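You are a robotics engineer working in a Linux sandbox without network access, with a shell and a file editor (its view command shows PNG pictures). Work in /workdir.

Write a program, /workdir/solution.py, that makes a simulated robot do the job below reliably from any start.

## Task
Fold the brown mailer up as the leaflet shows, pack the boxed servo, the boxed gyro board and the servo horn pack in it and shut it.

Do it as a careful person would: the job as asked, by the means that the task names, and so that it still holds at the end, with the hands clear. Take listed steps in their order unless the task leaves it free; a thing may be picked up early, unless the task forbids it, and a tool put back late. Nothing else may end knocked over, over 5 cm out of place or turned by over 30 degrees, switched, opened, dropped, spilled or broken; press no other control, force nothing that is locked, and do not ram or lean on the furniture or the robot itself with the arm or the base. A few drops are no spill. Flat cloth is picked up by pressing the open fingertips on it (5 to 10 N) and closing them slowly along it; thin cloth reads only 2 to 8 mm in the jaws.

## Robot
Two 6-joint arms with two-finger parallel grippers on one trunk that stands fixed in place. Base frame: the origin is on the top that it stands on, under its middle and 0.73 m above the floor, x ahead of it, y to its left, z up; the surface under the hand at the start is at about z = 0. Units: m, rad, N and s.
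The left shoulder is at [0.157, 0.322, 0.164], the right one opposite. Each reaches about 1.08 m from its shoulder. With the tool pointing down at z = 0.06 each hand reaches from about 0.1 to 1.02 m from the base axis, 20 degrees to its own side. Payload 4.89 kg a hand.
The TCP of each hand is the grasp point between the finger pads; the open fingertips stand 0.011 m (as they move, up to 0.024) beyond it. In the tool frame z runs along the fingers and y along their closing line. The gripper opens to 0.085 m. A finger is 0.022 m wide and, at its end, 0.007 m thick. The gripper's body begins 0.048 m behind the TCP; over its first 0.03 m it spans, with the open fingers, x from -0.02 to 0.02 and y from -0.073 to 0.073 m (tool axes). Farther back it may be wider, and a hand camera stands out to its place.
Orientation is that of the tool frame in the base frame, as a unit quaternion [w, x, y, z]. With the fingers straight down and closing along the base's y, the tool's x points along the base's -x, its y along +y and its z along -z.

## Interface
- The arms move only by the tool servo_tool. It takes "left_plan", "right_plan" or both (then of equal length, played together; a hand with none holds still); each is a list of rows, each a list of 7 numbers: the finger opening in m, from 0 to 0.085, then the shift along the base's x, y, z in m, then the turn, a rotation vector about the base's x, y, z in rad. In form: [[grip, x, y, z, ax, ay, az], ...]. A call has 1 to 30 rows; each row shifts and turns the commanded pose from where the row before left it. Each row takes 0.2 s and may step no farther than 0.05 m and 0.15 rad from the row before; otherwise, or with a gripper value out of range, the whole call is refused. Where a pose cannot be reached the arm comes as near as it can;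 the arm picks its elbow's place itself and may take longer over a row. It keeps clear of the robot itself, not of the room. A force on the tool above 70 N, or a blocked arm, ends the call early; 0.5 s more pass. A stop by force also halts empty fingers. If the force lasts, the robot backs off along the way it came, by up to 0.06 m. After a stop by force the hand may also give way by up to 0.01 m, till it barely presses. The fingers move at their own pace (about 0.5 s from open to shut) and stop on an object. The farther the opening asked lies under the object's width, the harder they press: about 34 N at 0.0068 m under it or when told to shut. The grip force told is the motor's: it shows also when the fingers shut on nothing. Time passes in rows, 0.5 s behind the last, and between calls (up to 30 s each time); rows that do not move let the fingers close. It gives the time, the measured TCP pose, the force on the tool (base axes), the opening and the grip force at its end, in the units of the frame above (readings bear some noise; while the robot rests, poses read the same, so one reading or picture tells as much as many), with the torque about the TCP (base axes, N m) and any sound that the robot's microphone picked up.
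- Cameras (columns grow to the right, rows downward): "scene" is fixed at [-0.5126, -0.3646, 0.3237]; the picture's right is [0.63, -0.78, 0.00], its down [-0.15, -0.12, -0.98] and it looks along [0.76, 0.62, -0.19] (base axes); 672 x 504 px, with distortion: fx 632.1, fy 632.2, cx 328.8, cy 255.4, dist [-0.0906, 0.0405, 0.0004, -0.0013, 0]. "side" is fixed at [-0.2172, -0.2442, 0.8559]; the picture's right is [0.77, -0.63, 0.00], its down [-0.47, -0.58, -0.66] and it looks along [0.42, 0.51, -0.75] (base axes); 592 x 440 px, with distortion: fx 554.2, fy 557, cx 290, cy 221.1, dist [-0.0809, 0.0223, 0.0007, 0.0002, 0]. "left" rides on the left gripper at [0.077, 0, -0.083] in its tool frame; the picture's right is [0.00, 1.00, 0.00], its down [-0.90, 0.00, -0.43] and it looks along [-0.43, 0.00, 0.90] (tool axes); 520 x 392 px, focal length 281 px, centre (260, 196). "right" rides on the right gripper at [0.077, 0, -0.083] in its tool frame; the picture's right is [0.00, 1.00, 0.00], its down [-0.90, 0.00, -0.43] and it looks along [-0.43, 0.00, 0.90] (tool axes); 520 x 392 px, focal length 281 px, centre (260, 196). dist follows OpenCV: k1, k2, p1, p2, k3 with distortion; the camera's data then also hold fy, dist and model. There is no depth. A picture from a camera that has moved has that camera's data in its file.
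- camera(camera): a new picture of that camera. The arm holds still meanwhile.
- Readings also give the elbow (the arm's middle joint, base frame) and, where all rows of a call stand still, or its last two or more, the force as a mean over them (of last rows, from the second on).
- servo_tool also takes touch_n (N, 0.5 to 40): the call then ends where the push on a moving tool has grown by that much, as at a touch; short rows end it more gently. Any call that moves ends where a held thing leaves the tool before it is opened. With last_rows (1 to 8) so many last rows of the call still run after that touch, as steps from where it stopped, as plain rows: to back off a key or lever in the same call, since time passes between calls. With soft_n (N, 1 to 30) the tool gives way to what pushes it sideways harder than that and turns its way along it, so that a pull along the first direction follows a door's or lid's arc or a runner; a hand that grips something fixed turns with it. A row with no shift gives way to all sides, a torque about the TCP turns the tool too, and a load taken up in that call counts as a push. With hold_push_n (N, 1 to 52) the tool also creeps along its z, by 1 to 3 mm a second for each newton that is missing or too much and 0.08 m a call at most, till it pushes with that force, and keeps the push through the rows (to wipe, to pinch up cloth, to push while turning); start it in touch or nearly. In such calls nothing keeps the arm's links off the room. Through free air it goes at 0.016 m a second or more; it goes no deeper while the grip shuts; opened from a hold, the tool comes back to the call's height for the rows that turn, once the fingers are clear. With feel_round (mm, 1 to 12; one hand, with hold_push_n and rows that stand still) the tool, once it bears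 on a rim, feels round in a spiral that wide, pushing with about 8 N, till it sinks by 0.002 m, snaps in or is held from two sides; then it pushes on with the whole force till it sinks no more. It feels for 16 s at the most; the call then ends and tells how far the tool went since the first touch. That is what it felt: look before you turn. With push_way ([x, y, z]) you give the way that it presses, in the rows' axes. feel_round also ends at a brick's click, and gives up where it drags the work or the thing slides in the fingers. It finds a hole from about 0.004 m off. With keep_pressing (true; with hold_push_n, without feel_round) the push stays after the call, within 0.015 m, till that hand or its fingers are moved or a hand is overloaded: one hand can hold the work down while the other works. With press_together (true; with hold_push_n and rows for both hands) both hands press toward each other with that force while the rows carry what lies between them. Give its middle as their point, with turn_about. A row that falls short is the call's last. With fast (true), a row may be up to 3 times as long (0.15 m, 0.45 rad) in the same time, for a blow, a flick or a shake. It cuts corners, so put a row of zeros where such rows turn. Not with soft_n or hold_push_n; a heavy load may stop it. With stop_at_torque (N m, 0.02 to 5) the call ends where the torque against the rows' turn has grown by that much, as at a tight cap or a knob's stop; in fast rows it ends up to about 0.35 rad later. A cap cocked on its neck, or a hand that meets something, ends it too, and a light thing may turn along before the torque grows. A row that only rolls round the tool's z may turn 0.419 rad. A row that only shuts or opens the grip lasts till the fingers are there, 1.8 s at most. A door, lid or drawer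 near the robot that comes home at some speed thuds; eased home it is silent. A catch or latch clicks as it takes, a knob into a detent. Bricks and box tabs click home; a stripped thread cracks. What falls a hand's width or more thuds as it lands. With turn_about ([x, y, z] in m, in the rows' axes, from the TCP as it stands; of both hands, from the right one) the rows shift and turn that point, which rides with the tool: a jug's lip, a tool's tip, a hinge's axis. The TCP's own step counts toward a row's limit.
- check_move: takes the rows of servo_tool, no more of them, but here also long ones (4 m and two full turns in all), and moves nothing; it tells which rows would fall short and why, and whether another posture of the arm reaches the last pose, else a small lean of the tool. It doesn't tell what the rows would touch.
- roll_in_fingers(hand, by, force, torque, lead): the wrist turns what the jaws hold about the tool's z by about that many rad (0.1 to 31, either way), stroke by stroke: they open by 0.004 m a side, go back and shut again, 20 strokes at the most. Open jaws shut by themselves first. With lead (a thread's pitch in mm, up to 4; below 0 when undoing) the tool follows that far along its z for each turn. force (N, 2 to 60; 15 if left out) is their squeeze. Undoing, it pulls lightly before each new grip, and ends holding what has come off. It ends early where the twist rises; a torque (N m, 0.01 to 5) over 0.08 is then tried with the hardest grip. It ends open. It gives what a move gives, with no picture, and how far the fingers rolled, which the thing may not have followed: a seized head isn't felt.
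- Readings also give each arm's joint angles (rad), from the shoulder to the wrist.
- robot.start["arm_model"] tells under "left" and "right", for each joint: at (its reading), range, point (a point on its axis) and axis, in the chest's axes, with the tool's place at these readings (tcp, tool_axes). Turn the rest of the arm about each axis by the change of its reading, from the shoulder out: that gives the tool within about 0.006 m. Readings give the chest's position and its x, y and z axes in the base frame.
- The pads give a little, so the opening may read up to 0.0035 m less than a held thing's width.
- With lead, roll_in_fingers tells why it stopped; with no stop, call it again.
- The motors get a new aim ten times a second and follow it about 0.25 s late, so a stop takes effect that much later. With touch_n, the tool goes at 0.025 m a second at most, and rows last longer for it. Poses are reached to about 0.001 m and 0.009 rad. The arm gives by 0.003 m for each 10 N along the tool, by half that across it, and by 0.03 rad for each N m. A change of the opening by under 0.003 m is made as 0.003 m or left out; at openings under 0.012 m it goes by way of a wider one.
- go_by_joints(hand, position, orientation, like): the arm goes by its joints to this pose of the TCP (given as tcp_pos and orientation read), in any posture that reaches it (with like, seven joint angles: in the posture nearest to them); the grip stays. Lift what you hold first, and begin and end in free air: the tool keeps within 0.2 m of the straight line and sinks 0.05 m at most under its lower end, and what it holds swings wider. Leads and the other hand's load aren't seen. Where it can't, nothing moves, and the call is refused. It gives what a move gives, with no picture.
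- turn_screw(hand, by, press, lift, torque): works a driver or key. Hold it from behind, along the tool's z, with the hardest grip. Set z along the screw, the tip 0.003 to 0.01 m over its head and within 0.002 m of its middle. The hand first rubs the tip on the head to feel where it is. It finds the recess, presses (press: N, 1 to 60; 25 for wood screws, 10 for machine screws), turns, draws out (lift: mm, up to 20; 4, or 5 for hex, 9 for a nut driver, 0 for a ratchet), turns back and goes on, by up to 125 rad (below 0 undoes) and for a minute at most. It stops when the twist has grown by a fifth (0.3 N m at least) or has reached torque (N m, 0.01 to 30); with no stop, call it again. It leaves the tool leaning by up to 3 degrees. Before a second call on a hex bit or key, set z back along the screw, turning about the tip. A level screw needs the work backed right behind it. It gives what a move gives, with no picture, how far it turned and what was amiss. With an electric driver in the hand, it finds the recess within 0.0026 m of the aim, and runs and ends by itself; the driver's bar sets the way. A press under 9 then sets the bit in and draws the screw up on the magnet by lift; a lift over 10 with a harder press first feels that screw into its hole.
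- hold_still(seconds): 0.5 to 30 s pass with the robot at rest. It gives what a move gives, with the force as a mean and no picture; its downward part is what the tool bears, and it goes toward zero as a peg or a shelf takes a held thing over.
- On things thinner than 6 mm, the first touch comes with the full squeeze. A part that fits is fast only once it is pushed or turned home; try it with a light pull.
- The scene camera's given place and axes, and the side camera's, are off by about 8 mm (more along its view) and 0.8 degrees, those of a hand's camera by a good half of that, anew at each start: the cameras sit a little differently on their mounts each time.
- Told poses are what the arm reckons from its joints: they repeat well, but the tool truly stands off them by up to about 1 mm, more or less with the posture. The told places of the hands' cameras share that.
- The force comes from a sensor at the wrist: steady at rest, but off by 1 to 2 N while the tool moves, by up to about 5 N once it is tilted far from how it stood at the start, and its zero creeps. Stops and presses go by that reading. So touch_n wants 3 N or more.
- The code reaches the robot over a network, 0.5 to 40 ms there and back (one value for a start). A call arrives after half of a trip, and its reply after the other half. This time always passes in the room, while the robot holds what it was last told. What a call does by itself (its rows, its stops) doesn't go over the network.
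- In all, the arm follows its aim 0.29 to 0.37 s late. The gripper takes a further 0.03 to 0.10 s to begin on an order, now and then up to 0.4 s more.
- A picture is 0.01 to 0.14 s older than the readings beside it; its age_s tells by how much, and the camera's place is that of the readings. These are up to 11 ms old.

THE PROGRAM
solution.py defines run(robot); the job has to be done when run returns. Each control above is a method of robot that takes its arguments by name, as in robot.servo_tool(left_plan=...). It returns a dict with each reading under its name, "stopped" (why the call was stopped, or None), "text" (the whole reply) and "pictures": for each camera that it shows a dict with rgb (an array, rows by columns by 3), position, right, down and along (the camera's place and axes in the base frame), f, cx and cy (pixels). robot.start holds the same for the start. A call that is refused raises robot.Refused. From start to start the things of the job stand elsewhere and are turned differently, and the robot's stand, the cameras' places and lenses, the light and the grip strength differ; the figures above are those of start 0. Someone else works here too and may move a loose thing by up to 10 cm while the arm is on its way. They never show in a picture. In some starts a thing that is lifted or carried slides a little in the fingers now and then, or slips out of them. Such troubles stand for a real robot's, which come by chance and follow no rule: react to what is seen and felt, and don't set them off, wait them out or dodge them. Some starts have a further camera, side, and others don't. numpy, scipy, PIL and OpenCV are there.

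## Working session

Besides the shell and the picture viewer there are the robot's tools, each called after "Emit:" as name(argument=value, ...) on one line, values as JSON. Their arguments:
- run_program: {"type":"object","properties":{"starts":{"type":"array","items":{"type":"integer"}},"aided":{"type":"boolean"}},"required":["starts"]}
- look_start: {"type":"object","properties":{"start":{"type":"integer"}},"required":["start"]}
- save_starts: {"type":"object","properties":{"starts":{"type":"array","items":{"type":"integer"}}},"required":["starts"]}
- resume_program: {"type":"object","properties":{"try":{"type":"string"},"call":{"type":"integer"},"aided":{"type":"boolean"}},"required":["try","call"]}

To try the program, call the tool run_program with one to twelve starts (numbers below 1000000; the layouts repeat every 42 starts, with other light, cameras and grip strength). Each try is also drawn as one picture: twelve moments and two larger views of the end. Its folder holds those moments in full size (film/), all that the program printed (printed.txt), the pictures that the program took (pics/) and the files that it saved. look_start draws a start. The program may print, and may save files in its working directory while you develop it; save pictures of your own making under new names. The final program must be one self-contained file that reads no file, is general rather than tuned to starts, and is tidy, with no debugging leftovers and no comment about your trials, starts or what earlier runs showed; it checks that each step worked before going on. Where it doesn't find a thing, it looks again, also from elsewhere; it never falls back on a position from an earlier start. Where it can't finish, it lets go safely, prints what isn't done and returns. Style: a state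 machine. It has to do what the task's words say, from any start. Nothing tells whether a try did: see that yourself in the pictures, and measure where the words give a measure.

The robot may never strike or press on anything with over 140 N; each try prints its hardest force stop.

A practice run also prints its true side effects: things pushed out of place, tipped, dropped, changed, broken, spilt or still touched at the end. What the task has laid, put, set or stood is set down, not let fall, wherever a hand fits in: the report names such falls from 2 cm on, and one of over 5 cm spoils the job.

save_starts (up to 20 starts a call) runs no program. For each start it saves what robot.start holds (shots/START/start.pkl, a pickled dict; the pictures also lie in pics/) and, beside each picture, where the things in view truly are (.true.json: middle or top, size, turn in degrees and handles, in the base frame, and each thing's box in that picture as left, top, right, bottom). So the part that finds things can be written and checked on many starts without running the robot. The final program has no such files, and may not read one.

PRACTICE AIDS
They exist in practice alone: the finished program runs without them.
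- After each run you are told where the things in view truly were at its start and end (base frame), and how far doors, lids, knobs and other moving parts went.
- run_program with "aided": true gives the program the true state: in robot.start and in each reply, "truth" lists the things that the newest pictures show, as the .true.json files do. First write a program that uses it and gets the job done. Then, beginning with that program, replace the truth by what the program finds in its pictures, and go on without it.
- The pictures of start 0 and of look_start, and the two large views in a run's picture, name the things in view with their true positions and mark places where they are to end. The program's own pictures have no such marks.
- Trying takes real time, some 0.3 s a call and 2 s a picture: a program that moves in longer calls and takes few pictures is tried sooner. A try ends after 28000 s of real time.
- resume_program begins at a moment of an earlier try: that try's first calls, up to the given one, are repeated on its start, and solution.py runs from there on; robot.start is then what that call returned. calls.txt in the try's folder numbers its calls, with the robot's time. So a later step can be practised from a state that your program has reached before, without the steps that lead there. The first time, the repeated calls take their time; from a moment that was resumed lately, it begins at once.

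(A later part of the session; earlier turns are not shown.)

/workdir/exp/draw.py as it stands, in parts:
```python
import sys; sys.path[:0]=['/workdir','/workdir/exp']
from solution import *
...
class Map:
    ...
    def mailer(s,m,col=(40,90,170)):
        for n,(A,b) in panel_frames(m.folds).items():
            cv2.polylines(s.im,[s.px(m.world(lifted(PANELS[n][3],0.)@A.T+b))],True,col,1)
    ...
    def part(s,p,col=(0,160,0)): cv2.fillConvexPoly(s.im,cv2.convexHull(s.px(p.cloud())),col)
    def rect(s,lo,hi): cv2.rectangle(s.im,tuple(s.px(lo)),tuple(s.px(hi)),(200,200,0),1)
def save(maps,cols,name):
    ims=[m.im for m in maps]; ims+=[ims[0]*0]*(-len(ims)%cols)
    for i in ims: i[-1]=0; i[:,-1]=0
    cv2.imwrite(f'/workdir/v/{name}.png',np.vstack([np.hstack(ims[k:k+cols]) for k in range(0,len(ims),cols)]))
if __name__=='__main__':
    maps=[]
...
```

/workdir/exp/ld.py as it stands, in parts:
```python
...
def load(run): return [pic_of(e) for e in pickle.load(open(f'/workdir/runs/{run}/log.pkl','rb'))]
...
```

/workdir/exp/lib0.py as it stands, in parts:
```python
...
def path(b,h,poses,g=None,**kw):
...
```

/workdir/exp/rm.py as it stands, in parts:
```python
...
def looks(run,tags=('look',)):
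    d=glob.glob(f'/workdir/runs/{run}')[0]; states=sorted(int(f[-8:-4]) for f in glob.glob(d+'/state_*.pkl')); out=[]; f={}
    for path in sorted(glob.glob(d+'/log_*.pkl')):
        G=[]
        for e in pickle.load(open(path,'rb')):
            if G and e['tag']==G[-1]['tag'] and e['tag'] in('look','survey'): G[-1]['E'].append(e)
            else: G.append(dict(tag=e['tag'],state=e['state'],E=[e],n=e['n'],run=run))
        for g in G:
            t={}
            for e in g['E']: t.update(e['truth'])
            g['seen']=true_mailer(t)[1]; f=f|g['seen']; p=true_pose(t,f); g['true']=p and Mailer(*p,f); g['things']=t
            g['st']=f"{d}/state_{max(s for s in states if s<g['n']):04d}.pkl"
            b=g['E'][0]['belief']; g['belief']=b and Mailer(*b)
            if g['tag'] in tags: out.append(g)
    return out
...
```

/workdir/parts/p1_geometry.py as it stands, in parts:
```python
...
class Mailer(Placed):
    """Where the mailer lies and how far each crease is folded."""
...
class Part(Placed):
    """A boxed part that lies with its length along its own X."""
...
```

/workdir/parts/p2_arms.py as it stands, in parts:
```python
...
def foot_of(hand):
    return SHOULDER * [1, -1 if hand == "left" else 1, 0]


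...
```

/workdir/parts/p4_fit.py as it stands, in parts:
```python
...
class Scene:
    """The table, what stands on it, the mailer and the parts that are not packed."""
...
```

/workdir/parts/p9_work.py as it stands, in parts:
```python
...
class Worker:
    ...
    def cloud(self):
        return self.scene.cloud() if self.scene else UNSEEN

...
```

Emit:
run_program(starts=[1,4,5,11,15,20,21,23,29,31,33,35], aided=true)

```text
start 1: the program ran to its end; ended at 106 s after 40 calls; force stops 0; side effects: none; picture: runs/058_start1/film.png
truly, at the start (base frame, m): brown mailer middle [0.337, -0.2, 0.002], turned 115.0 degrees; boxed servo middle [0.263, -0.459, 0.01], turned 61.0 degrees; brown mailer inside top [0.333, -0.201, 0.003], turned 115.0 degrees; boxed gyro board middle [0.109, -0.076, 0.009], turned 47.0 degrees; servo horn pack middle [0.038, -0.155, 0.009], turned -166.0 degrees; brown mailer front wall middle [0.417, -0.163, 0.002], turned to 0.0 degrees (shut 90.0, open 0.0); brown mailer right front ear middle [0.368, -0.059, 0.002], turned to -0.0 degrees (shut 90.0, open 0.0); brown mailer right outer wall middle [0.285, -0.086, 0.002], turned to -0.0 degrees (shut 90.0, open 0.0); brown mailer left front ear middle [0.464, -0.268, 0.002], turned to -0.0 degrees (shut 90.0, open 0.0); brown mailer right wall top middle [0.27, -0.054, 0.002], turned to 0.0 degrees (shut 90.0, open 0.0); brown mailer right inner wall middle [0.256, -0.023, 0.002], turned to 0.0 degrees (shut 90.0, open 0.0); brown mailer left outer wall middle [0.389, -0.313, 0.002], turned to -0.0 degrees (shut 90.0, open 0.0); brown mailer right back ear middle [0.21, -0.131, 0.002], turned to 0.0 degrees (shut 90.0, open 0.0); brown mailer back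 wall middle [0.257, -0.236, 0.002], turned to -0.0 degrees (shut 90.0, open 0.0); brown mailer left inner wall middle [0.418, -0.376, 0.002], turned to 0.0 degrees (shut 90.0, open 0.0); brown mailer left wall top middle [0.404, -0.345, 0.002], turned to 0.0 degrees (shut 90.0, open 0.0)
truly, at the end (base frame, m): brown mailer middle [0.337, -0.2, 0.002], turned 115.0 degrees; boxed servo middle [0.263, -0.459, 0.01], turned 61.0 degrees; brown mailer inside top [0.333, -0.201, 0.003], turned 115.0 degrees; boxed gyro board middle [0.109, -0.076, 0.009], turned 47.0 degrees; servo horn pack middle [0.038, -0.155, 0.009], turned -166.0 degrees
truly, parts that move: brown mailer front wall turns from 90 (shut) to 0 (open) degrees: 0 at the start, 0 to 0 on the way, 0 at the end; brown mailer right front ear turns from 90 (shut) to 0 (open) degrees: -0 at the start, -0 to -0 on the way, -0 at the end; brown mailer right outer wall turns from 90 (shut) to 0 (open) degrees: -0 at the start, -0 to -0 on the way, -0 at the end; brown mailer left front ear turns from 90 (shut) to 0 (open) degrees: -0 at the start, -0 to -0 on the way, -0 at the end; brown mailer right wall top turns from 90 (shut) to 0 (open) degrees: 0 at the start, 0 to 0 on the way, 0 at the end; brown mailer right inner wall turns from 90 (shut) to 0 (open) degrees: 0 at the start, 0 to 0 on the way, 0 at the end; brown mailer left outer wall turns from 90 (shut) to 0 (open) degrees: -0 at the start, -0 to -0 on the way, -0 at the end; brown mailer right back ear turns from 90 (shut) to 0 (open) degrees: 0 at the start, 0 to 0 on the way, 0 at the end
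== #0 t=0 cpu=0 18:11:15 search
    survey (0.337,-0.200,115.0) err 0.0,1.6,-0.1  
    table [-0.05 -0.67  0.52  0.8 ] obstacles 5788 [-0.27 -0.59  0.   -0.04  0.44  0.26] {' pack': (2, 2), 'board': (2, 1), 'servo': (1, -1)}
== #39 t=73 cpu=98 18:15:42 The mailer is not finished: dev stop. Packed so far: nothing.
calls 40 t 106.0 cpu 98

start 4: the program ran to its end; ended at 99 s after 39 calls; force stops 0; side effects: none; picture: runs/058_start4/film.png
truly, at the start (base frame, m): brown mailer middle [0.307, -0.45, 0.002], turned 100.0 degrees; boxed servo middle [0.251, -0.731, 0.01], turned 62.0 degrees; brown mailer inside top [0.303, -0.451, 0.003], turned 100.0 degrees; boxed gyro board middle [0.008, -0.154, 0.009], turned 51.0 degrees; servo horn pack middle [0.146, -0.286, 0.009], turned -131.0 degrees; brown mailer left inner wall middle [0.34, -0.642, 0.002], turned to 0.0 degrees (shut 90.0, open 0.0); brown mailer left wall top middle [0.334, -0.608, 0.002], turned to 0.0 degrees (shut 90.0, open 0.0); brown mailer left outer wall middle [0.328, -0.574, 0.002], turned to -0.0 degrees (shut 90.0, open 0.0); brown mailer left back ear middle [0.241, -0.578, 0.002], turned to 0.0 degrees (shut 90.0, open 0.0); brown mailer right front ear middle [0.373, -0.322, 0.002], turned to -0.0 degrees (shut 90.0, open 0.0); brown mailer right inner wall middle [0.274, -0.259, 0.002], turned to 0.0 degrees (shut 90.0, open 0.0); brown mailer right wall top middle [0.28, -0.293, 0.002], turned to 0.0 degrees (shut 90.0, open 0.0); brown mailer left front ear middle [0.412, -0.549, 0.002], turned to -0.0 degrees (shut 90.0, open 0.0); brown mailer left lid wing middle [0.153, -0.584, 0.002], turned to 0.0 degrees (shut 90.0, open 0.0); brown mailer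 right outer wall middle [0.286, -0.327, 0.002], turned to -0.0 degrees (shut 90.0, open 0.0); brown mailer back wall middle [0.22, -0.465, 0.002], turned to -0.0 degrees (shut 90.0, open 0.0)
truly, at the end (base frame, m): brown mailer middle [0.307, -0.45, 0.002], turned 100.0 degrees; boxed servo middle [0.251, -0.731, 0.01], turned 62.0 degrees; brown mailer inside top [0.303, -0.451, 0.003], turned 100.0 degrees; boxed gyro board middle [0.008, -0.154, 0.009], turned 51.0 degrees; servo horn pack middle [0.146, -0.286, 0.009], turned -131.0 degrees
truly, parts that move: brown mailer left inner wall turns from 90 (shut) to 0 (open) degrees: 0 at the start, 0 to 0 on the way, 0 at the end; brown mailer left wall top turns from 90 (shut) to 0 (open) degrees: 0 at the start, 0 to 0 on the way, 0 at the end; brown mailer left outer wall turns from 90 (shut) to 0 (open) degrees: -0 at the start, -0 to -0 on the way, -0 at the end; brown mailer left back ear turns from 90 (shut) to 0 (open) degrees: 0 at the start, 0 to 0 on the way, 0 at the end; brown mailer right front ear turns from 90 (shut) to 0 (open) degrees: -0 at the start, -0 to -0 on the way, -0 at the end; brown mailer right inner wall turns from 90 (shut) to 0 (open) degrees: 0 at the start, 0 to 0 on the way, 0 at the end; brown mailer right wall top turns from 90 (shut) to 0 (open) degrees: 0 at the start, 0 to 0 on the way, 0 at the end; brown mailer left front ear turns from 90 (shut) to 0 (open) degrees: -0 at the start, -0 to -0 on the way, -0 at the end
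== #0 t=0 cpu=0 18:10:48 search
    survey (0.307,-0.450,100.0) err 0.2,1.0,-0.2  
    table [-0.05 -0.88  0.42  0.8 ] obstacles 5979 [-0.36 -0.74  0.   -0.06  0.86  0.27] {' pack': (2, 1), 'board': (2, -2), 'servo': (1, 1)}
== #38 t=72 cpu=27 18:13:24 The mailer is not finished: dev stop. Packed so far: nothing.
calls 39 t 98.8 cpu 27

start 5: the program ran to its end; ended at 99 s after 40 calls; force stops 0; side effects: none; picture: runs/058_start5/film.png
truly, at the start (base frame, m): brown mailer middle [0.306, -0.417, 0.002], turned 89.0 degrees; boxed servo middle [0.163, -0.7, 0.01], turned -158.0 degrees; brown mailer inside top [0.302, -0.417, 0.003], turned 89.0 degrees; boxed gyro board middle [0.141, -0.17, 0.009], turned -89.0 degrees; servo horn pack middle [0.035, -0.258, 0.009], turned 115.0 degrees; brown mailer left front ear middle [0.39, -0.534, 0.002], turned to -0.0 degrees (shut 90.0, open 0.0); brown mailer left inner wall middle [0.302, -0.611, 0.002], turned to 0.0 degrees (shut 90.0, open 0.0); brown mailer left wall top middle [0.303, -0.577, 0.002], turned to 0.0 degrees (shut 90.0, open 0.0); brown mailer left outer wall middle [0.303, -0.542, 0.002], turned to -0.0 degrees (shut 90.0, open 0.0); brown mailer front wall middle [0.394, -0.419, 0.002], turned to 0.0 degrees (shut 90.0, open 0.0); brown mailer right inner wall middle [0.31, -0.223, 0.002], turned to 0.0 degrees (shut 90.0, open 0.0); brown mailer right wall top middle [0.309, -0.257, 0.002], turned to 0.0 degrees (shut 90.0, open 0.0); brown mailer right front ear middle [0.395, -0.304, 0.002], turned to -0.0 degrees (shut 90.0, open 0.0); brown mailer left back ear middle [0.217, -0.53, 0.002], turned to 0.0 degrees (shut 90.0, open 0.0); brown mailer right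 outer wall middle [0.308, -0.292, 0.002], turned to -0.0 degrees (shut 90.0, open 0.0); brown mailer back wall middle [0.218, -0.415, 0.002], turned to -0.0 degrees (shut 90.0, open 0.0)
truly, at the end (base frame, m): brown mailer middle [0.306, -0.417, 0.002], turned 89.0 degrees; boxed servo middle [0.163, -0.7, 0.01], turned -158.0 degrees; brown mailer inside top [0.302, -0.417, 0.003], turned 89.0 degrees; boxed gyro board middle [0.141, -0.17, 0.009], turned -89.0 degrees; servo horn pack middle [0.035, -0.258, 0.009], turned 115.0 degrees
truly, parts that move: brown mailer left front ear turns from 90 (shut) to 0 (open) degrees: -0 at the start, -0 to -0 on the way, -0 at the end; brown mailer left inner wall turns from 90 (shut) to 0 (open) degrees: 0 at the start, 0 to 0 on the way, 0 at the end; brown mailer left wall top turns from 90 (shut) to 0 (open) degrees: 0 at the start, 0 to 0 on the way, 0 at the end; brown mailer left outer wall turns from 90 (shut) to 0 (open) degrees: -0 at the start, -0 to -0 on the way, -0 at the end; brown mailer front wall turns from 90 (shut) to 0 (open) degrees: 0 at the start, 0 to 0 on the way, 0 at the end; brown mailer right inner wall turns from 90 (shut) to 0 (open) degrees: 0 at the start, 0 to 0 on the way, 0 at the end; brown mailer right wall top turns from 90 (shut) to 0 (open) degrees: 0 at the start, 0 to 0 on the way, 0 at the end; brown mailer right front ear turns from 90 (shut) to 0 (open) degrees: -0 at the start, -0 to -0 on the way, -0 at the end
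== #0 t=0 cpu=0 18:11:42 search
    survey (0.306,-0.417,89.0) err -0.4,1.7,-0.2  
    table [-0.05 -0.88  0.42  0.8 ] obstacles 5152 [-0.36 -0.77  0.    0.08  0.85  0.26] {' pack': (1, 0), 'board': (1, 0), 'servo': (2, 0)}
== #39 t=72 cpu=27 18:14:36 The mailer is not finished: dev stop. Packed so far: nothing.
calls 40 t 99.4 cpu 27

start 11: the program ran to its end; ended at 98 s after 40 calls; force stops 0; side effects: none; picture: runs/058_start11/film.png
truly, at the start (base frame, m): brown mailer middle [0.239, -0.421, 0.002], turned 74.0 degrees; boxed servo middle [0.097, -0.698, 0.01], turned 69.0 degrees; brown mailer inside top [0.235, -0.42, 0.003], turned 74.0 degrees; boxed gyro board middle [0.067, -0.098, 0.009], turned -41.0 degrees; servo horn pack middle [0.03, -0.199, 0.009], turned -62.0 degrees; brown mailer left inner wall middle [0.187, -0.608, 0.002], turned to 0.0 degrees (shut 90.0, open 0.0); brown mailer left front ear middle [0.291, -0.555, 0.002], turned to -0.0 degrees (shut 90.0, open 0.0); brown mailer left wall top middle [0.196, -0.575, 0.002], turned to 0.0 degrees (shut 90.0, open 0.0); brown mailer right inner wall middle [0.291, -0.234, 0.002], turned to 0.0 degrees (shut 90.0, open 0.0); brown mailer left outer wall middle [0.205, -0.542, 0.002], turned to -0.0 degrees (shut 90.0, open 0.0); brown mailer right wall top middle [0.282, -0.267, 0.002], turned to 0.0 degrees (shut 90.0, open 0.0); brown mailer right outer wall middle [0.272, -0.301, 0.002], turned to -0.0 degrees (shut 90.0, open 0.0); brown mailer right front ear middle [0.353, -0.334, 0.002], turned to -0.0 degrees (shut 90.0, open 0.0); brown mailer left back ear middle [0.124, -0.509, 0.002], turned to 0.0 degrees (shut 90.0, open 0.0); brown mailer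 front wall middle [0.323, -0.445, 0.002], turned to 0.0 degrees (shut 90.0, open 0.0); brown mailer right back ear middle [0.186, -0.287, 0.002], turned to 0.0 degrees (shut 90.0, open 0.0)
truly, at the end (base frame, m): brown mailer middle [0.239, -0.421, 0.002], turned 74.0 degrees; boxed servo middle [0.097, -0.698, 0.01], turned 69.0 degrees; brown mailer inside top [0.235, -0.42, 0.003], turned 74.0 degrees; boxed gyro board middle [0.067, -0.098, 0.009], turned -41.0 degrees; servo horn pack middle [0.03, -0.199, 0.009], turned -62.0 degrees
truly, parts that move: brown mailer left inner wall turns from 90 (shut) to 0 (open) degrees: 0 at the start, 0 to 0 on the way, 0 at the end; brown mailer left front ear turns from 90 (shut) to 0 (open) degrees: -0 at the start, -0 to -0 on the way, -0 at the end; brown mailer left wall top turns from 90 (shut) to 0 (open) degrees: 0 at the start, 0 to 0 on the way, 0 at the end; brown mailer right inner wall turns from 90 (shut) to 0 (open) degrees: 0 at the start, 0 to 0 on the way, 0 at the end; brown mailer left outer wall turns from 90 (shut) to 0 (open) degrees: -0 at the start, -0 to -0 on the way, -0 at the end; brown mailer right wall top turns from 90 (shut) to 0 (open) degrees: 0 at the start, 0 to 0 on the way, 0 at the end; brown mailer right outer wall turns from 90 (shut) to 0 (open) degrees: -0 at the start, -0 to -0 on the way, -0 at the end; brown mailer right front ear turns from 90 (shut) to 0 (open) degrees: -0 at the start, -0 to -0 on the way, -0 at the end
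== #0 t=0 cpu=0 18:10:45 search
    survey (0.239,-0.421,74.0) err 0.6,0.1,0.4  
    table [-0.05 -0.82  0.37  0.8 ] obstacles 4211 [-0.4  -0.61  0.   -0.06  0.68  0.26] {' pack': (0, 1), 'board': (0, -3), 'servo': (1, 0)}
== #39 t=73 cpu=25 18:12:55 The mailer is not finished: dev stop. Packed so far: nothing.
calls 40 t 97.8 cpu 25

start 15: the program ran to its end; ended at 98 s after 40 calls; force stops 0; side effects: none; picture: runs/058_start15/film.png
truly, at the start (base frame, m): brown mailer middle [0.264, -0.359, 0.002], turned 99.0 degrees; boxed servo middle [0.028, -0.649, 0.01], turned -50.0 degrees; brown mailer inside top [0.261, -0.36, 0.003], turned 99.0 degrees; boxed gyro board middle [0.394, -0.111, 0.009], turned 140.0 degrees; servo horn pack middle [0.158, -0.062, 0.009], turned 101.0 degrees; brown mailer left inner wall middle [0.295, -0.551, 0.002], turned to 0.0 degrees (shut 90.0, open 0.0); brown mailer right front ear middle [0.332, -0.232, 0.002], turned to -0.0 degrees (shut 90.0, open 0.0); brown mailer left wall top middle [0.289, -0.517, 0.002], turned to 0.0 degrees (shut 90.0, open 0.0); brown mailer right inner wall middle [0.234, -0.167, 0.002], turned to 0.0 degrees (shut 90.0, open 0.0); brown mailer right wall top middle [0.239, -0.201, 0.002], turned to 0.0 degrees (shut 90.0, open 0.0); brown mailer left outer wall middle [0.284, -0.482, 0.002], turned to -0.0 degrees (shut 90.0, open 0.0); brown mailer left back ear middle [0.197, -0.486, 0.002], turned to 0.0 degrees (shut 90.0, open 0.0); brown mailer right outer wall middle [0.245, -0.235, 0.002], turned to -0.0 degrees (shut 90.0, open 0.0); brown mailer front wall middle [0.351, -0.345, 0.002], turned to 0.0 degrees (shut 90.0, open 0.0); brown mailer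 left front ear middle [0.368, -0.459, 0.002], turned to -0.0 degrees (shut 90.0, open 0.0); brown mailer left lid wing middle [0.108, -0.49, 0.002], turned to 0.0 degrees (shut 90.0, open 0.0)
truly, at the end (base frame, m): brown mailer middle [0.264, -0.359, 0.002], turned 99.0 degrees; boxed servo middle [0.028, -0.649, 0.01], turned -50.0 degrees; brown mailer inside top [0.261, -0.36, 0.003], turned 99.0 degrees; boxed gyro board middle [0.394, -0.111, 0.009], turned 140.0 degrees; servo horn pack middle [0.158, -0.062, 0.009], turned 101.0 degrees
truly, parts that move: brown mailer left inner wall turns from 90 (shut) to 0 (open) degrees: 0 at the start, 0 to 0 on the way, 0 at the end; brown mailer right front ear turns from 90 (shut) to 0 (open) degrees: -0 at the start, -0 to -0 on the way, -0 at the end; brown mailer left wall top turns from 90 (shut) to 0 (open) degrees: 0 at the start, 0 to 0 on the way, 0 at the end; brown mailer right inner wall turns from 90 (shut) to 0 (open) degrees: 0 at the start, 0 to 0 on the way, 0 at the end; brown mailer right wall top turns from 90 (shut) to 0 (open) degrees: 0 at the start, 0 to 0 on the way, 0 at the end; brown mailer left outer wall turns from 90 (shut) to 0 (open) degrees: -0 at the start, -0 to -0 on the way, -0 at the end; brown mailer left back ear turns from 90 (shut) to 0 (open) degrees: 0 at the start, 0 to 0 on the way, 0 at the end; brown mailer right outer wall turns from 90 (shut) to 0 (open) degrees: -0 at the start, -0 to -0 on the way, -0 at the end
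== #0 t=0 cpu=0 18:11:19 search
    survey (0.264,-0.359,99.0) err -0.6,0.5,0.1  
    table [-0.05 -0.72  0.47  0.8 ] obstacles 5026 [-0.31 -0.47  0.   -0.06  0.7   0.27] {' pack': (10, 2), 'board': (0, -2), 'servo': (1, 0)}
== #39 t=72 cpu=26 18:14:17 The mailer is not finished: dev stop. Packed so far: nothing.
calls 40 t 98.4 cpu 26

start 20: the program ran to its end; ended at 97 s after 40 calls; force stops 0; side effects: none; picture: runs/058_start20/film.png
truly, at the start (base frame, m): brown mailer middle [0.273, -0.339, 0.002], turned 113.0 degrees; boxed servo middle [0.251, -0.571, 0.01], turned -2.0 degrees; brown mailer inside top [0.269, -0.34, 0.003], turned 113.0 degrees; boxed gyro board middle [0.125, -0.029, 0.009], turned 72.0 degrees; servo horn pack middle [0.048, -0.206, 0.009], turned 113.0 degrees; brown mailer left inner wall middle [0.347, -0.518, 0.002], turned to 0.0 degrees (shut 90.0, open 0.0); brown mailer left wall top middle [0.334, -0.487, 0.002], turned to 0.0 degrees (shut 90.0, open 0.0); brown mailer left back ear middle [0.237, -0.478, 0.002], turned to 0.0 degrees (shut 90.0, open 0.0); brown mailer left lid wing middle [0.152, -0.503, 0.002], turned to 0.0 degrees (shut 90.0, open 0.0); brown mailer left outer wall middle [0.321, -0.454, 0.002], turned to -0.0 degrees (shut 90.0, open 0.0); brown mailer right front ear middle [0.309, -0.2, 0.002], turned to -0.0 degrees (shut 90.0, open 0.0)
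truly, at the end (base frame, m): brown mailer middle [0.273, -0.339, 0.002], turned 113.0 degrees; boxed servo middle [0.251, -0.571, 0.01], turned -2.0 degrees; brown mailer inside top [0.269, -0.34, 0.003], turned 113.0 degrees; boxed gyro board middle [0.125, -0.029, 0.009], turned 72.0 degrees; servo horn pack middle [0.048, -0.206, 0.009], turned 113.0 degrees
truly, parts that move: brown mailer left inner wall turns from 90 (shut) to 0 (open) degrees: 0 at the start, 0 to 0 on the way, 0 at the end; brown mailer left wall top turns from 90 (shut) to 0 (open) degrees: 0 at the start, 0 to 0 on the way, 0 at the end; brown mailer left back ear turns from 90 (shut) to 0 (open) degrees: 0 at the start, 0 to 0 on the way, 0 at the end; brown mailer left lid wing turns from 90 (shut) to 0 (open) degrees: 0 at the start, 0 to 0 on the way, 0 at the end; brown mailer left outer wall turns from 90 (shut) to 0 (open) degrees: -0 at the start, -0 to -0 on the way, -0 at the end; brown mailer right front ear turns from 90 (shut) to 0 (open) degrees: -0 at the start, -0 to -0 on the way, -0 at the end; brown mailer tuck flap turns from 90 (shut) to 0 (open) degrees: -0 at the start, -0 to -0 on the way, -0 at the end; brown mailer lid turns from 90 (shut) to 0 (open) degrees: -0 at the start, -0 to -0 on the way, -0 at the end
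== #0 t=0 cpu=0 18:11:47 search
    survey (0.273,-0.339,113.0) err 0.1,0.5,-0.5  
    table [-0.05 -0.72  0.47  0.8 ] obstacles 5193 [-0.3  -0.59  0.   -0.06  0.7   0.27] {' pack': (2, -2), 'board': (0, 1), 'servo': (1, -1)}
== #39 t=71 cpu=27 18:14:36 The mailer is not finished: dev stop. Packed so far: nothing.
calls 40 t 97.2 cpu 27

start 21: the program ran to its end; ended at 97 s after 40 calls; force stops 0; side effects: none; picture: runs/058_start21/film.png
truly, at the start (base frame, m): brown mailer middle [0.223, -0.429, 0.002], turned 104.0 degrees; boxed servo middle [0.063, -0.714, 0.01], turned 171.0 degrees; brown mailer inside top [0.219, -0.429, 0.003], turned 104.0 degrees; boxed gyro board middle [0.266, -0.165, 0.009], turned -165.0 degrees; servo horn pack middle [0.067, -0.193, 0.009], turned -102.0 degrees; brown mailer left front ear middle [0.334, -0.52, 0.002], turned to -0.0 degrees (shut 90.0, open 0.0); brown mailer left inner wall middle [0.268, -0.617, 0.002], turned to 0.0 degrees (shut 90.0, open 0.0); brown mailer left wall top middle [0.26, -0.584, 0.002], turned to 0.0 degrees (shut 90.0, open 0.0); brown mailer left outer wall middle [0.252, -0.55, 0.002], turned to -0.0 degrees (shut 90.0, open 0.0); brown mailer front wall middle [0.308, -0.408, 0.002], turned to 0.0 degrees (shut 90.0, open 0.0); brown mailer right front ear middle [0.28, -0.296, 0.002], turned to -0.0 degrees (shut 90.0, open 0.0); brown mailer left back ear middle [0.165, -0.561, 0.002], turned to 0.0 degrees (shut 90.0, open 0.0); brown mailer right inner wall middle [0.177, -0.24, 0.002], turned to 0.0 degrees (shut 90.0, open 0.0); brown mailer right wall top middle [0.185, -0.273, 0.002], turned to 0.0 degrees (shut 90.0, open 0.0)
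truly, at the end (base frame, m): brown mailer middle [0.223, -0.429, 0.002], turned 104.0 degrees; boxed servo middle [0.063, -0.714, 0.01], turned 171.0 degrees; brown mailer inside top [0.219, -0.429, 0.003], turned 104.0 degrees; boxed gyro board middle [0.266, -0.165, 0.009], turned -165.0 degrees; servo horn pack middle [0.067, -0.193, 0.009], turned -102.0 degrees
truly, parts that move: brown mailer left front ear turns from 90 (shut) to 0 (open) degrees: -0 at the start, -0 to -0 on the way, -0 at the end; brown mailer left inner wall turns from 90 (shut) to 0 (open) degrees: 0 at the start, 0 to 0 on the way, 0 at the end; brown mailer left wall top turns from 90 (shut) to 0 (open) degrees: 0 at the start, 0 to 0 on the way, 0 at the end; brown mailer left outer wall turns from 90 (shut) to 0 (open) degrees: -0 at the start, -0 to -0 on the way, -0 at the end; brown mailer front wall turns from 90 (shut) to 0 (open) degrees: 0 at the start, 0 to 0 on the way, 0 at the end; brown mailer right front ear turns from 90 (shut) to 0 (open) degrees: -0 at the start, -0 to -0 on the way, -0 at the end; brown mailer left back ear turns from 90 (shut) to 0 (open) degrees: 0 at the start, 0 to 0 on the way, 0 at the end; brown mailer right inner wall turns from 90 (shut) to 0 (open) degrees: 0 at the start, 0 to 0 on the way, 0 at the end
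== #0 t=0 cpu=0 18:11:46 search
    survey (0.223,-0.429,104.0) err 0.6,-1.1,-0.2  
    table [-0.05 -0.88  0.42  0.8 ] obstacles 5354 [-0.36 -0.62  0.    0.09  0.7   0.26] {' pack': (2, 0), 'board': (1, 0), 'servo': (3, -1)}
== #39 t=72 cpu=26 18:14:35 The mailer is not finished: dev stop. Packed so far: nothing.
calls 40 t 97.3 cpu 26

start 23: the program ran to its end; ended at 110 s after 41 calls; force stops 0; side effects: none; picture: runs/058_start23/film.png
truly, at the start (base frame, m): brown mailer middle [0.271, -0.088, 0.002], turned 123.0 degrees; boxed servo middle [0.241, -0.355, 0.01], turned -131.0 degrees; brown mailer inside top [0.267, -0.09, 0.003], turned 123.0 degrees; boxed gyro board middle [0.056, 0.094, 0.009], turned 40.0 degrees; servo horn pack middle [0.261, 0.208, 0.009], turned -30.0 degrees; brown mailer front wall middle [0.344, -0.04, 0.002], turned to 0.0 degrees (shut 90.0, open 0.0); brown mailer left front ear middle [0.406, -0.137, 0.002], turned to -0.0 degrees (shut 90.0, open 0.0); brown mailer right front ear middle [0.28, 0.055, 0.002], turned to -0.0 degrees (shut 90.0, open 0.0); brown mailer left inner wall middle [0.377, -0.251, 0.002], turned to 0.0 degrees (shut 90.0, open 0.0); brown mailer left wall top middle [0.358, -0.222, 0.002], turned to 0.0 degrees (shut 90.0, open 0.0)
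truly, at the end (base frame, m): brown mailer middle [0.271, -0.088, 0.002], turned 123.0 degrees; boxed servo middle [0.241, -0.355, 0.01], turned -131.0 degrees; brown mailer inside top [0.267, -0.09, 0.003], turned 123.0 degrees; boxed gyro board middle [0.056, 0.094, 0.009], turned 40.0 degrees; servo horn pack middle [0.261, 0.208, 0.009], turned -30.0 degrees
truly, parts that move: brown mailer front wall turns from 90 (shut) to 0 (open) degrees: 0 at the start, 0 to 0 on the way, 0 at the end; brown mailer left front ear turns from 90 (shut) to 0 (open) degrees: -0 at the start, -0 to -0 on the way, -0 at the end; brown mailer right front ear turns from 90 (shut) to 0 (open) degrees: -0 at the start, -0 to -0 on the way, -0 at the end; brown mailer left inner wall turns from 90 (shut) to 0 (open) degrees: 0 at the start, 0 to 0 on the way, 0 at the end; brown mailer left wall top turns from 90 (shut) to 0 (open) degrees: 0 at the start, 0 to 0 on the way, 0 at the end; light switch rocker turns from -7 (shut) to 7 (open) degrees: 7 at the start, 7 to 7 on the way, 7 at the end; door lever turns from 0 (shut) to 40 (open) degrees: -0 at the start, -0 to -0 on the way, -0 at the end
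== #0 t=0 cpu=0 18:10:48 search
    survey (0.271,-0.088,123.0) err 0.5,0.9,0.4  
    table [-0.05 -0.52  0.47  0.8 ] obstacles 4777 [-0.38 -0.68  0.    0.5   0.72  0.3 ] {' pack': (1, 2), 'board': (1, 2), 'servo': (1, -2)}
== #40 t=76 cpu=69 18:15:05 The mailer is not finished: dev stop. Packed so far: nothing.
calls 41 t 109.7 cpu 69

start 29: the program ran to its end; ended at 98 s after 40 calls; force stops 0; side effects: none; picture: runs/058_start29/film.png
truly, at the start (base frame, m): brown mailer middle [0.272, -0.537, 0.002], turned 69.0 degrees; boxed servo middle [0.096, -0.758, 0.01], turned -16.0 degrees; brown mailer inside top [0.268, -0.536, 0.003], turned 69.0 degrees; boxed gyro board middle [0.395, -0.214, 0.009], turned 90.0 degrees; brown mailer left front ear middle [0.31, -0.676, 0.002], turned to -0.0 degrees (shut 90.0, open 0.0); brown mailer left inner wall middle [0.201, -0.718, 0.002], turned to 0.0 degrees (shut 90.0, open 0.0); brown mailer left wall top middle [0.213, -0.686, 0.002], turned to 0.0 degrees (shut 90.0, open 0.0); brown mailer left outer wall middle [0.226, -0.654, 0.002], turned to -0.0 degrees (shut 90.0, open 0.0); brown mailer front wall middle [0.353, -0.569, 0.002], turned to 0.0 degrees (shut 90.0, open 0.0); brown mailer left back ear middle [0.149, -0.612, 0.002], turned to 0.0 degrees (shut 90.0, open 0.0); brown mailer back wall middle [0.19, -0.505, 0.002], turned to -0.0 degrees (shut 90.0, open 0.0); brown mailer left lid wing middle [0.071, -0.571, 0.002], turned to 0.0 degrees (shut 90.0, open 0.0); brown mailer right front ear middle [0.395, -0.462, 0.002], turned to -0.0 degrees (shut 90.0, open 0.0)
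truly, at the end (base frame, m): brown mailer middle [0.272, -0.537, 0.002], turned 69.0 degrees; boxed servo middle [0.096, -0.758, 0.01], turned -16.0 degrees; brown mailer inside top [0.268, -0.536, 0.003], turned 69.0 degrees; boxed gyro board middle [0.395, -0.214, 0.009], turned 90.0 degrees; servo horn pack middle [0.085, -0.268, 0.009], turned 143.0 degrees
truly, parts that move: brown mailer left front ear turns from 90 (shut) to 0 (open) degrees: -0 at the start, -0 to -0 on the way, -0 at the end; brown mailer left inner wall turns from 90 (shut) to 0 (open) degrees: 0 at the start, 0 to 0 on the way, 0 at the end; brown mailer left wall top turns from 90 (shut) to 0 (open) degrees: 0 at the start, 0 to 0 on the way, 0 at the end; brown mailer left outer wall turns from 90 (shut) to 0 (open) degrees: -0 at the start, -0 to -0 on the way, -0 at the end; brown mailer front wall turns from 90 (shut) to 0 (open) degrees: 0 at the start, 0 to 0 on the way, 0 at the end; brown mailer left back ear turns from 90 (shut) to 0 (open) degrees: 0 at the start, 0 to 0 on the way, 0 at the end; brown mailer back wall turns from 90 (shut) to 0 (open) degrees: -0 at the start, -0 to -0 on the way, -0 at the end; brown mailer left lid wing turns from 90 (shut) to 0 (open) degrees: 0 at the start, 0 to 0 on the way, 0 at the end
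== #0 t=0 cpu=0 18:10:43 search
    survey (0.272,-0.537,69.0) err -0.4,1.8,-0.5  
    table [-0.05 -0.82  0.47  0.8 ] obstacles 6239 [-0.3  -0.73  0.    0.09  0.72  0.26] {' pack': (2, -3), 'board': (1, 0), 'servo': (2, 1)}
== #39 t=72 cpu=26 18:13:20 The mailer is not finished: dev stop. Packed so far: nothing.
calls 40 t 98.0 cpu 26

start 31: the program ran to its end; ended at 100 s after 40 calls; force stops 0; side effects: none; picture: runs/058_start31/film.png
truly, at the start (base frame, m): brown mailer middle [0.342, -0.662, 0.002], turned 55.0 degrees; boxed servo middle [0.088, -0.824, 0.01], turned -92.0 degrees; brown mailer inside top [0.338, -0.66, 0.003], turned 55.0 degrees; boxed gyro board middle [0.221, -0.315, 0.009], turned 87.0 degrees; servo horn pack middle [0.352, -0.371, 0.009], turned 51.0 degrees; brown mailer left outer wall middle [0.27, -0.764, 0.002], turned to -0.0 degrees (shut 90.0, open 0.0); brown mailer left wall top middle [0.25, -0.793, 0.002], turned to 0.0 degrees (shut 90.0, open 0.0); brown mailer left front ear middle [0.346, -0.806, 0.002], turned to -0.0 degrees (shut 90.0, open 0.0); brown mailer left inner wall middle [0.23, -0.821, 0.002], turned to 0.0 degrees (shut 90.0, open 0.0); brown mailer left back ear middle [0.205, -0.706, 0.002], turned to 0.0 degrees (shut 90.0, open 0.0); brown mailer front wall middle [0.413, -0.712, 0.002], turned to 0.0 degrees (shut 90.0, open 0.0); brown mailer back wall middle [0.269, -0.611, 0.002], turned to -0.0 degrees (shut 90.0, open 0.0); brown mailer left lid wing middle [0.138, -0.647, 0.002], turned to 0.0 degrees (shut 90.0, open 0.0); brown mailer lid middle [0.199, -0.562, 0.002], turned to -0.0 degrees (shut 90.0, open 0.0); brown mailer right front ear middle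 [0.479, -0.618, 0.002], turned to -0.0 degrees (shut 90.0, open 0.0); brown mailer right outer wall middle [0.414, -0.56, 0.002], turned to -0.0 degrees (shut 90.0, open 0.0)
truly, at the end (base frame, m): brown mailer middle [0.342, -0.662, 0.002], turned 55.0 degrees; boxed servo middle [0.088, -0.824, 0.01], turned -92.0 degrees; brown mailer inside top [0.338, -0.66, 0.003], turned 55.0 degrees; boxed gyro board middle [0.221, -0.315, 0.009], turned 87.0 degrees; servo horn pack middle [0.352, -0.371, 0.009], turned 51.0 degrees
truly, parts that move: brown mailer left outer wall turns from 90 (shut) to 0 (open) degrees: -0 at the start, -0 to -0 on the way, -0 at the end; brown mailer left wall top turns from 90 (shut) to 0 (open) degrees: 0 at the start, 0 to 0 on the way, 0 at the end; brown mailer left front ear turns from 90 (shut) to 0 (open) degrees: -0 at the start, -0 to -0 on the way, -0 at the end; brown mailer left inner wall turns from 90 (shut) to 0 (open) degrees: 0 at the start, 0 to 0 on the way, 0 at the end; brown mailer left back ear turns from 90 (shut) to 0 (open) degrees: 0 at the start, 0 to 0 on the way, 0 at the end; brown mailer front wall turns from 90 (shut) to 0 (open) degrees: 0 at the start, 0 to 0 on the way, 0 at the end; brown mailer back wall turns from 90 (shut) to 0 (open) degrees: -0 at the start, -0 to -0 on the way, -0 at the end; brown mailer left lid wing turns from 90 (shut) to 0 (open) degrees: 0 at the start, 0 to 0 on the way, 0 at the end
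== #0 t=0 cpu=0 18:11:15 search
    survey (0.342,-0.662,55.0) err 2.9,0.9,-0.1  
    table [-0.05 -0.92  0.47  0.8 ] obstacles 7059 [-0.3  -0.93  0.    0.16  1.16  0.27] {' pack': (3, -2), 'board': (1, 1), 'servo': (3, 3)}
== #39 t=73 cpu=27 18:14:15 The mailer is not finished: dev stop. Packed so far: nothing.
calls 40 t 99.8 cpu 27

start 33: the program ran to its end; ended at 98 s after 40 calls; force stops 0; side effects: none; picture: runs/058_start33/film.png
truly, at the start (base frame, m): brown mailer middle [0.237, -0.365, 0.002], turned 106.0 degrees; boxed servo middle [0.188, -0.672, 0.01], turned -95.0 degrees; brown mailer inside top [0.233, -0.366, 0.003], turned 106.0 degrees; boxed gyro board middle [0.039, -0.121, 0.009], turned 153.0 degrees; servo horn pack middle [0.022, -0.228, 0.009], turned -41.0 degrees; brown mailer left inner wall middle [0.292, -0.551, 0.002], turned to 0.0 degrees (shut 90.0, open 0.0); brown mailer left wall top middle [0.282, -0.518, 0.002], turned to 0.0 degrees (shut 90.0, open 0.0); brown mailer right front ear middle [0.287, -0.23, 0.002], turned to -0.0 degrees (shut 90.0, open 0.0); brown mailer left outer wall middle [0.272, -0.485, 0.002], turned to -0.0 degrees (shut 90.0, open 0.0); brown mailer left back ear middle [0.187, -0.5, 0.002], turned to 0.0 degrees (shut 90.0, open 0.0); brown mailer left lid wing middle [0.099, -0.516, 0.002], turned to 0.0 degrees (shut 90.0, open 0.0); brown mailer left front ear middle [0.353, -0.451, 0.002], turned to -0.0 degrees (shut 90.0, open 0.0); brown mailer right inner wall middle [0.182, -0.179, 0.002], turned to 0.0 degrees (shut 90.0, open 0.0); brown mailer right wall top middle [0.192, -0.212, 0.002], turned to 0.0 degrees (shut 90.0, open 0.0); brown mailer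 front wall middle [0.321, -0.34, 0.002], turned to 0.0 degrees (shut 90.0, open 0.0); brown mailer right outer wall middle [0.201, -0.245, 0.002], turned to -0.0 degrees (shut 90.0, open 0.0)
truly, at the end (base frame, m): brown mailer middle [0.237, -0.365, 0.002], turned 106.0 degrees; boxed servo middle [0.188, -0.672, 0.01], turned -95.0 degrees; brown mailer inside top [0.233, -0.366, 0.003], turned 106.0 degrees; boxed gyro board middle [0.039, -0.121, 0.009], turned 153.0 degrees; servo horn pack middle [0.022, -0.228, 0.009], turned -41.0 degrees
truly, parts that move: brown mailer left inner wall turns from 90 (shut) to 0 (open) degrees: 0 at the start, 0 to 0 on the way, 0 at the end; brown mailer left wall top turns from 90 (shut) to 0 (open) degrees: 0 at the start, 0 to 0 on the way, 0 at the end; brown mailer right front ear turns from 90 (shut) to 0 (open) degrees: -0 at the start, -0 to -0 on the way, -0 at the end; brown mailer left outer wall turns from 90 (shut) to 0 (open) degrees: -0 at the start, -0 to -0 on the way, -0 at the end; brown mailer left back ear turns from 90 (shut) to 0 (open) degrees: 0 at the start, 0 to 0 on the way, 0 at the end; brown mailer left lid wing turns from 90 (shut) to 0 (open) degrees: 0 at the start, 0 to 0 on the way, 0 at the end; brown mailer left front ear turns from 90 (shut) to 0 (open) degrees: -0 at the start, -0 to -0 on the way, -0 at the end; brown mailer right inner wall turns from 90 (shut) to 0 (open) degrees: 0 at the start, 0 to 0 on the way, 0 at the end
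== #0 t=0 cpu=0 18:11:42 search
    survey (0.237,-0.365,106.0) err -1.0,0.5,0.5  
    table [-0.05 -0.77  0.42  0.8 ] obstacles 5572 [-0.36 -0.56  0.   -0.05  0.72  0.27] {' pack': (2, -2), 'board': (2, 1), 'servo': (1, 0)}
== #39 t=72 cpu=27 18:14:29 The mailer is not finished: dev stop. Packed so far: nothing.
calls 40 t 98.5 cpu 27

start 35: the program ran to its end; ended at 98 s after 40 calls; force stops 0; side effects: none; picture: runs/058_start35/film.png
truly, at the start (base frame, m): brown mailer middle [0.229, -0.433, 0.002], turned 104.0 degrees; boxed servo middle [0.094, -0.681, 0.01], turned 111.0 degrees; brown mailer inside top [0.225, -0.434, 0.003], turned 104.0 degrees; boxed gyro board middle [0.167, -0.161, 0.009], turned 142.0 degrees; servo horn pack middle [0.339, -0.218, 0.009], turned 79.0 degrees; brown mailer left inner wall middle [0.275, -0.622, 0.002], turned to 0.0 degrees (shut 90.0, open 0.0); brown mailer left wall top middle [0.267, -0.588, 0.002], turned to 0.0 degrees (shut 90.0, open 0.0); brown mailer right front ear middle [0.286, -0.301, 0.002], turned to -0.0 degrees (shut 90.0, open 0.0); brown mailer left outer wall middle [0.259, -0.554, 0.002], turned to -0.0 degrees (shut 90.0, open 0.0); brown mailer left back ear middle [0.172, -0.565, 0.002], turned to 0.0 degrees (shut 90.0, open 0.0); brown mailer left front ear middle [0.34, -0.524, 0.002], turned to -0.0 degrees (shut 90.0, open 0.0); brown mailer right inner wall middle [0.183, -0.244, 0.002], turned to 0.0 degrees (shut 90.0, open 0.0); brown mailer right wall top middle [0.191, -0.278, 0.002], turned to 0.0 degrees (shut 90.0, open 0.0); brown mailer left lid wing middle [0.084, -0.577, 0.002], turned to 0.0 degrees (shut 90.0, open 0.0); brown mailer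 right outer wall middle [0.2, -0.311, 0.002], turned to -0.0 degrees (shut 90.0, open 0.0); brown mailer front wall middle [0.314, -0.412, 0.002], turned to 0.0 degrees (shut 90.0, open 0.0)
truly, at the end (base frame, m): brown mailer middle [0.229, -0.433, 0.002], turned 104.0 degrees; boxed servo middle [0.094, -0.681, 0.01], turned 111.0 degrees; brown mailer inside top [0.225, -0.434, 0.003], turned 104.0 degrees; boxed gyro board middle [0.167, -0.161, 0.009], turned 142.0 degrees; servo horn pack middle [0.339, -0.218, 0.009], turned 79.0 degrees
truly, parts that move: brown mailer left inner wall turns from 90 (shut) to 0 (open) degrees: 0 at the start, 0 to 0 on the way, 0 at the end; brown mailer left wall top turns from 90 (shut) to 0 (open) degrees: 0 at the start, 0 to 0 on the way, 0 at the end; brown mailer right front ear turns from 90 (shut) to 0 (open) degrees: -0 at the start, -0 to -0 on the way, -0 at the end; brown mailer left outer wall turns from 90 (shut) to 0 (open) degrees: -0 at the start, -0 to -0 on the way, -0 at the end; brown mailer left back ear turns from 90 (shut) to 0 (open) degrees: 0 at the start, 0 to 0 on the way, 0 at the end; brown mailer left front ear turns from 90 (shut) to 0 (open) degrees: -0 at the start, -0 to -0 on the way, -0 at the end; brown mailer right inner wall turns from 90 (shut) to 0 (open) degrees: 0 at the start, 0 to 0 on the way, 0 at the end; brown mailer right wall top turns from 90 (shut) to 0 (open) degrees: 0 at the start, 0 to 0 on the way, 0 at the end
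== #0 t=0 cpu=0 18:11:18 search
    survey (0.229,-0.433,104.0) err 0.8,0.5,-0.4  
    table [-0.05 -0.77  0.43  0.8 ] obstacles 5034 [-0.34 -0.58  0.    0.09  0.72  0.26] {' pack': (2, 3), 'board': (1, -1), 'servo': (1, 1)}
== #39 t=72 cpu=26 18:14:17 The mailer is not finished: dev stop. Packed so far: nothing.
calls 40 t 97.6 cpu 26
```

```bash
cd /workdir && cat exp/draw.py | head -40; ls runs/058_start1; cat > exp/sv.py <<'EOF'
import sys,glob,pickle; sys.path[:0]=['/workdir','/workdir/exp']
from draw import *
def load_scene(path):
    d=pickle.load(open(path,'rb')); b,o,m,parts=d['scene']
    S=Scene(b,o,Mailer(*m)); S.parts={n:Part(n,*v) for n,v in parts.items()}; return S
if __name__=='__main__':
    import matplotlib; matplotlib.use('Agg'); import matplotlib.pyplot as plt
    runs=sys.argv[1:]; fig,ax=plt.subplots((len(runs)+3)//4,4,figsize=(20,4.2*((len(runs)+3)//4))); ax=ax.ravel()
    for a,r in zip(ax,runs):
        S=load_scene(sorted(glob.glob(r+'/state_*.pkl'))[1]); o=S.obstacles[:-1]; o=o[np.argsort(o[:,2])]
        a.scatter(-o[:,1],o[:,0],c=o[:,2],s=5,vmin=0,vmax=0.3,cmap='jet'); c=S.mailer.cloud(); a.plot(-c[:,1],c[:,0],'.',color='tan',ms=2)
        for p in S.parts.values(): c=p.cloud(); a.plot(-c[:,1],c[:,0],'k.',ms=2)
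        for y in (-.42,.42): a.add_patch(plt.Circle((y,0.06),0.061,fill=False))
        a.add_patch(plt.Circle((0,0),0.056,fill=False)); a.set_xlim(-0.9,1); a.set_ylim(-0.42,0.6); a.set_aspect(1); a.set_title(r); a.grid()
    plt.tight_layout(); plt.savefig('/workdir/v/sv.png',dpi=80)
EOF
python3 -c "import matplotlib" && python3 exp/sv.py runs/058_start*
```

```text
import sys; sys.path[:0]=['/workdir','/workdir/exp']
from solution import *
from common import truth
def leaflet_cloud(c,yaw):
    A=turn(yaw*DEG*UP); P=[]
    for x in np.linspace(-0.21,0.21,29):
        for s in np.linspace(0,1,19): P.append([x,-0.0965+0.135*s,0.265*s])
    for x in (-0.21,0.21):
        for s in np.linspace(0,1,15): P.append([x,0.0965-0.058*s,0.265*s])
    return np.array(P)@A.T+[c[0],c[1],0]
class Map:
    def __init__(s,k=230,title=''):
        s.k=k; s.im=np.full((int(0.95*k),int(1.6*k),3),255,np.uint8); cv2.putText(s.im,title,(3,12),0,0.4,(0,0,0))
        for p,r in ((foot_of('left'),0.075),(foot_of('right'),0.075),(np.zeros(3),0.056)): cv2.circle(s.im,tuple(s.px(p)),int(r*k),(120,120,120),1)
    def px(s,p): p=np.asarray(p); return np.int32(np.stack([(0.7-p[...,1])*s.k,(0.72-p[...,0])*s.k],-1))
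    def mailer(s,m,col=(40,90,170)):
        for n,(A,b) in panel_frames(m.folds).items():
            cv2.polylines(s.im,[s.px(m.world(lifted(PANELS[n][3],0.)@A.T+b))],True,col,1)
    def dots(s,P,col=(0,0,0)):
        for p in s.px(P): cv2.circle(s.im,tuple(p),0,col,-1)
    def part(s,p,col=(0,160,0)): cv2.fillConvexPoly(s.im,cv2.convexHull(s.px(p.cloud())),col)
    def rect(s,lo,hi): cv2.rectangle(s.im,tuple(s.px(lo)),tuple(s.px(hi)),(200,200,0),1)
def save(maps,cols,name):
    ims=[m.im for m in maps]; ims+=[ims[0]*0]*(-len(ims)%cols)
    for i in ims: i[-1]=0; i[:,-1]=0
    cv2.imwrite(f'/workdir/v/{name}.png',np.vstack([np.hstack(ims[k:k+cols]) for k in range(0,len(ims),cols)]))
if __name__=='__main__':
    maps=[]
    for i in range(42):
        t=truth(i); M=Map(170,str(i)); maps.append(M)
        M.mailer(Mailer(t['brown mailer']['centre'],t['brown mailer']['yaw']*DEG))
        for n,c in zip(PARTS,((0,200,220),(0,160,0),(220,80,0))):
            if n in t: M.part(Part(n,[*t[n]['centre'][:2],0],t[n]['yaw']*DEG),c)
        if 'mailer leaflet' in t: M.dots(leaflet_cloud(t['mailer leaflet']['centre'],t['mailer leaflet']['yaw']))
    save(maps,6,'layouts')
calls.txt
film
film.png
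log_001.pkl
pics
printed.txt
solution.py
state_0000.pkl
state_0039.pklTraceback (most recent call last):
  File "<string>", line 1, in <module>
    import matplotlib
ModuleNotFoundError: No module named 'matplotlib'
```

```bash
cd /workdir && cat > exp/sv.py <<'EOF'
import sys,glob,pickle; sys.path[:0]=['/workdir','/workdir/exp']
from draw import *
def load_scene(path):
    d=pickle.load(open(path,'rb')); b,o,m,parts=d['scene']
    S=Scene(b,o,Mailer(*m)); S.parts={n:Part(n,*v) for n,v in parts.items()}; return S
class Big(Map):
    def __init__(s,k,title):
        s.k=k; s.im=np.full((int(1.0*k),int(1.9*k),3),255,np.uint8); cv2.putText(s.im,title,(3,12),0,0.4,(0,0,0))
        for p,r in ((foot_of('left'),0.075),(foot_of('right'),0.075),(np.zeros(3),0.056)): cv2.circle(s.im,tuple(s.px(p)),int(r*k),(120,120,120),1)
    def px(s,p): p=np.asarray(p); return np.int32(np.stack([(0.9-p[...,1])*s.k,(0.6-p[...,0])*s.k],-1))
def draw_scene(S,title,k=260):
    M=Big(k,title); o=S.obstacles[:-1]; o=o[np.argsort(o[:,2])]
    col=cv2.applyColorMap(np.uint8(np.clip(o[:,2]/0.3,0,1)*255)[:,None],cv2.COLORMAP_JET)[:,0]
    for p,c in zip(M.px(o),col): cv2.circle(M.im,tuple(p),1,c.tolist(),-1)
    M.mailer(S.mailer); M.rect(S.low,S.high)
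    for p in S.parts.values(): M.part(p)
    return M
if __name__=='__main__':
    save([draw_scene(load_scene(sorted(glob.glob(r+'/state_*.pkl'))[1]),r) for r in sys.argv[1:]],3,'sv')
EOF
python3 exp/sv.py runs/058_start*
```

```text
(no output)
```

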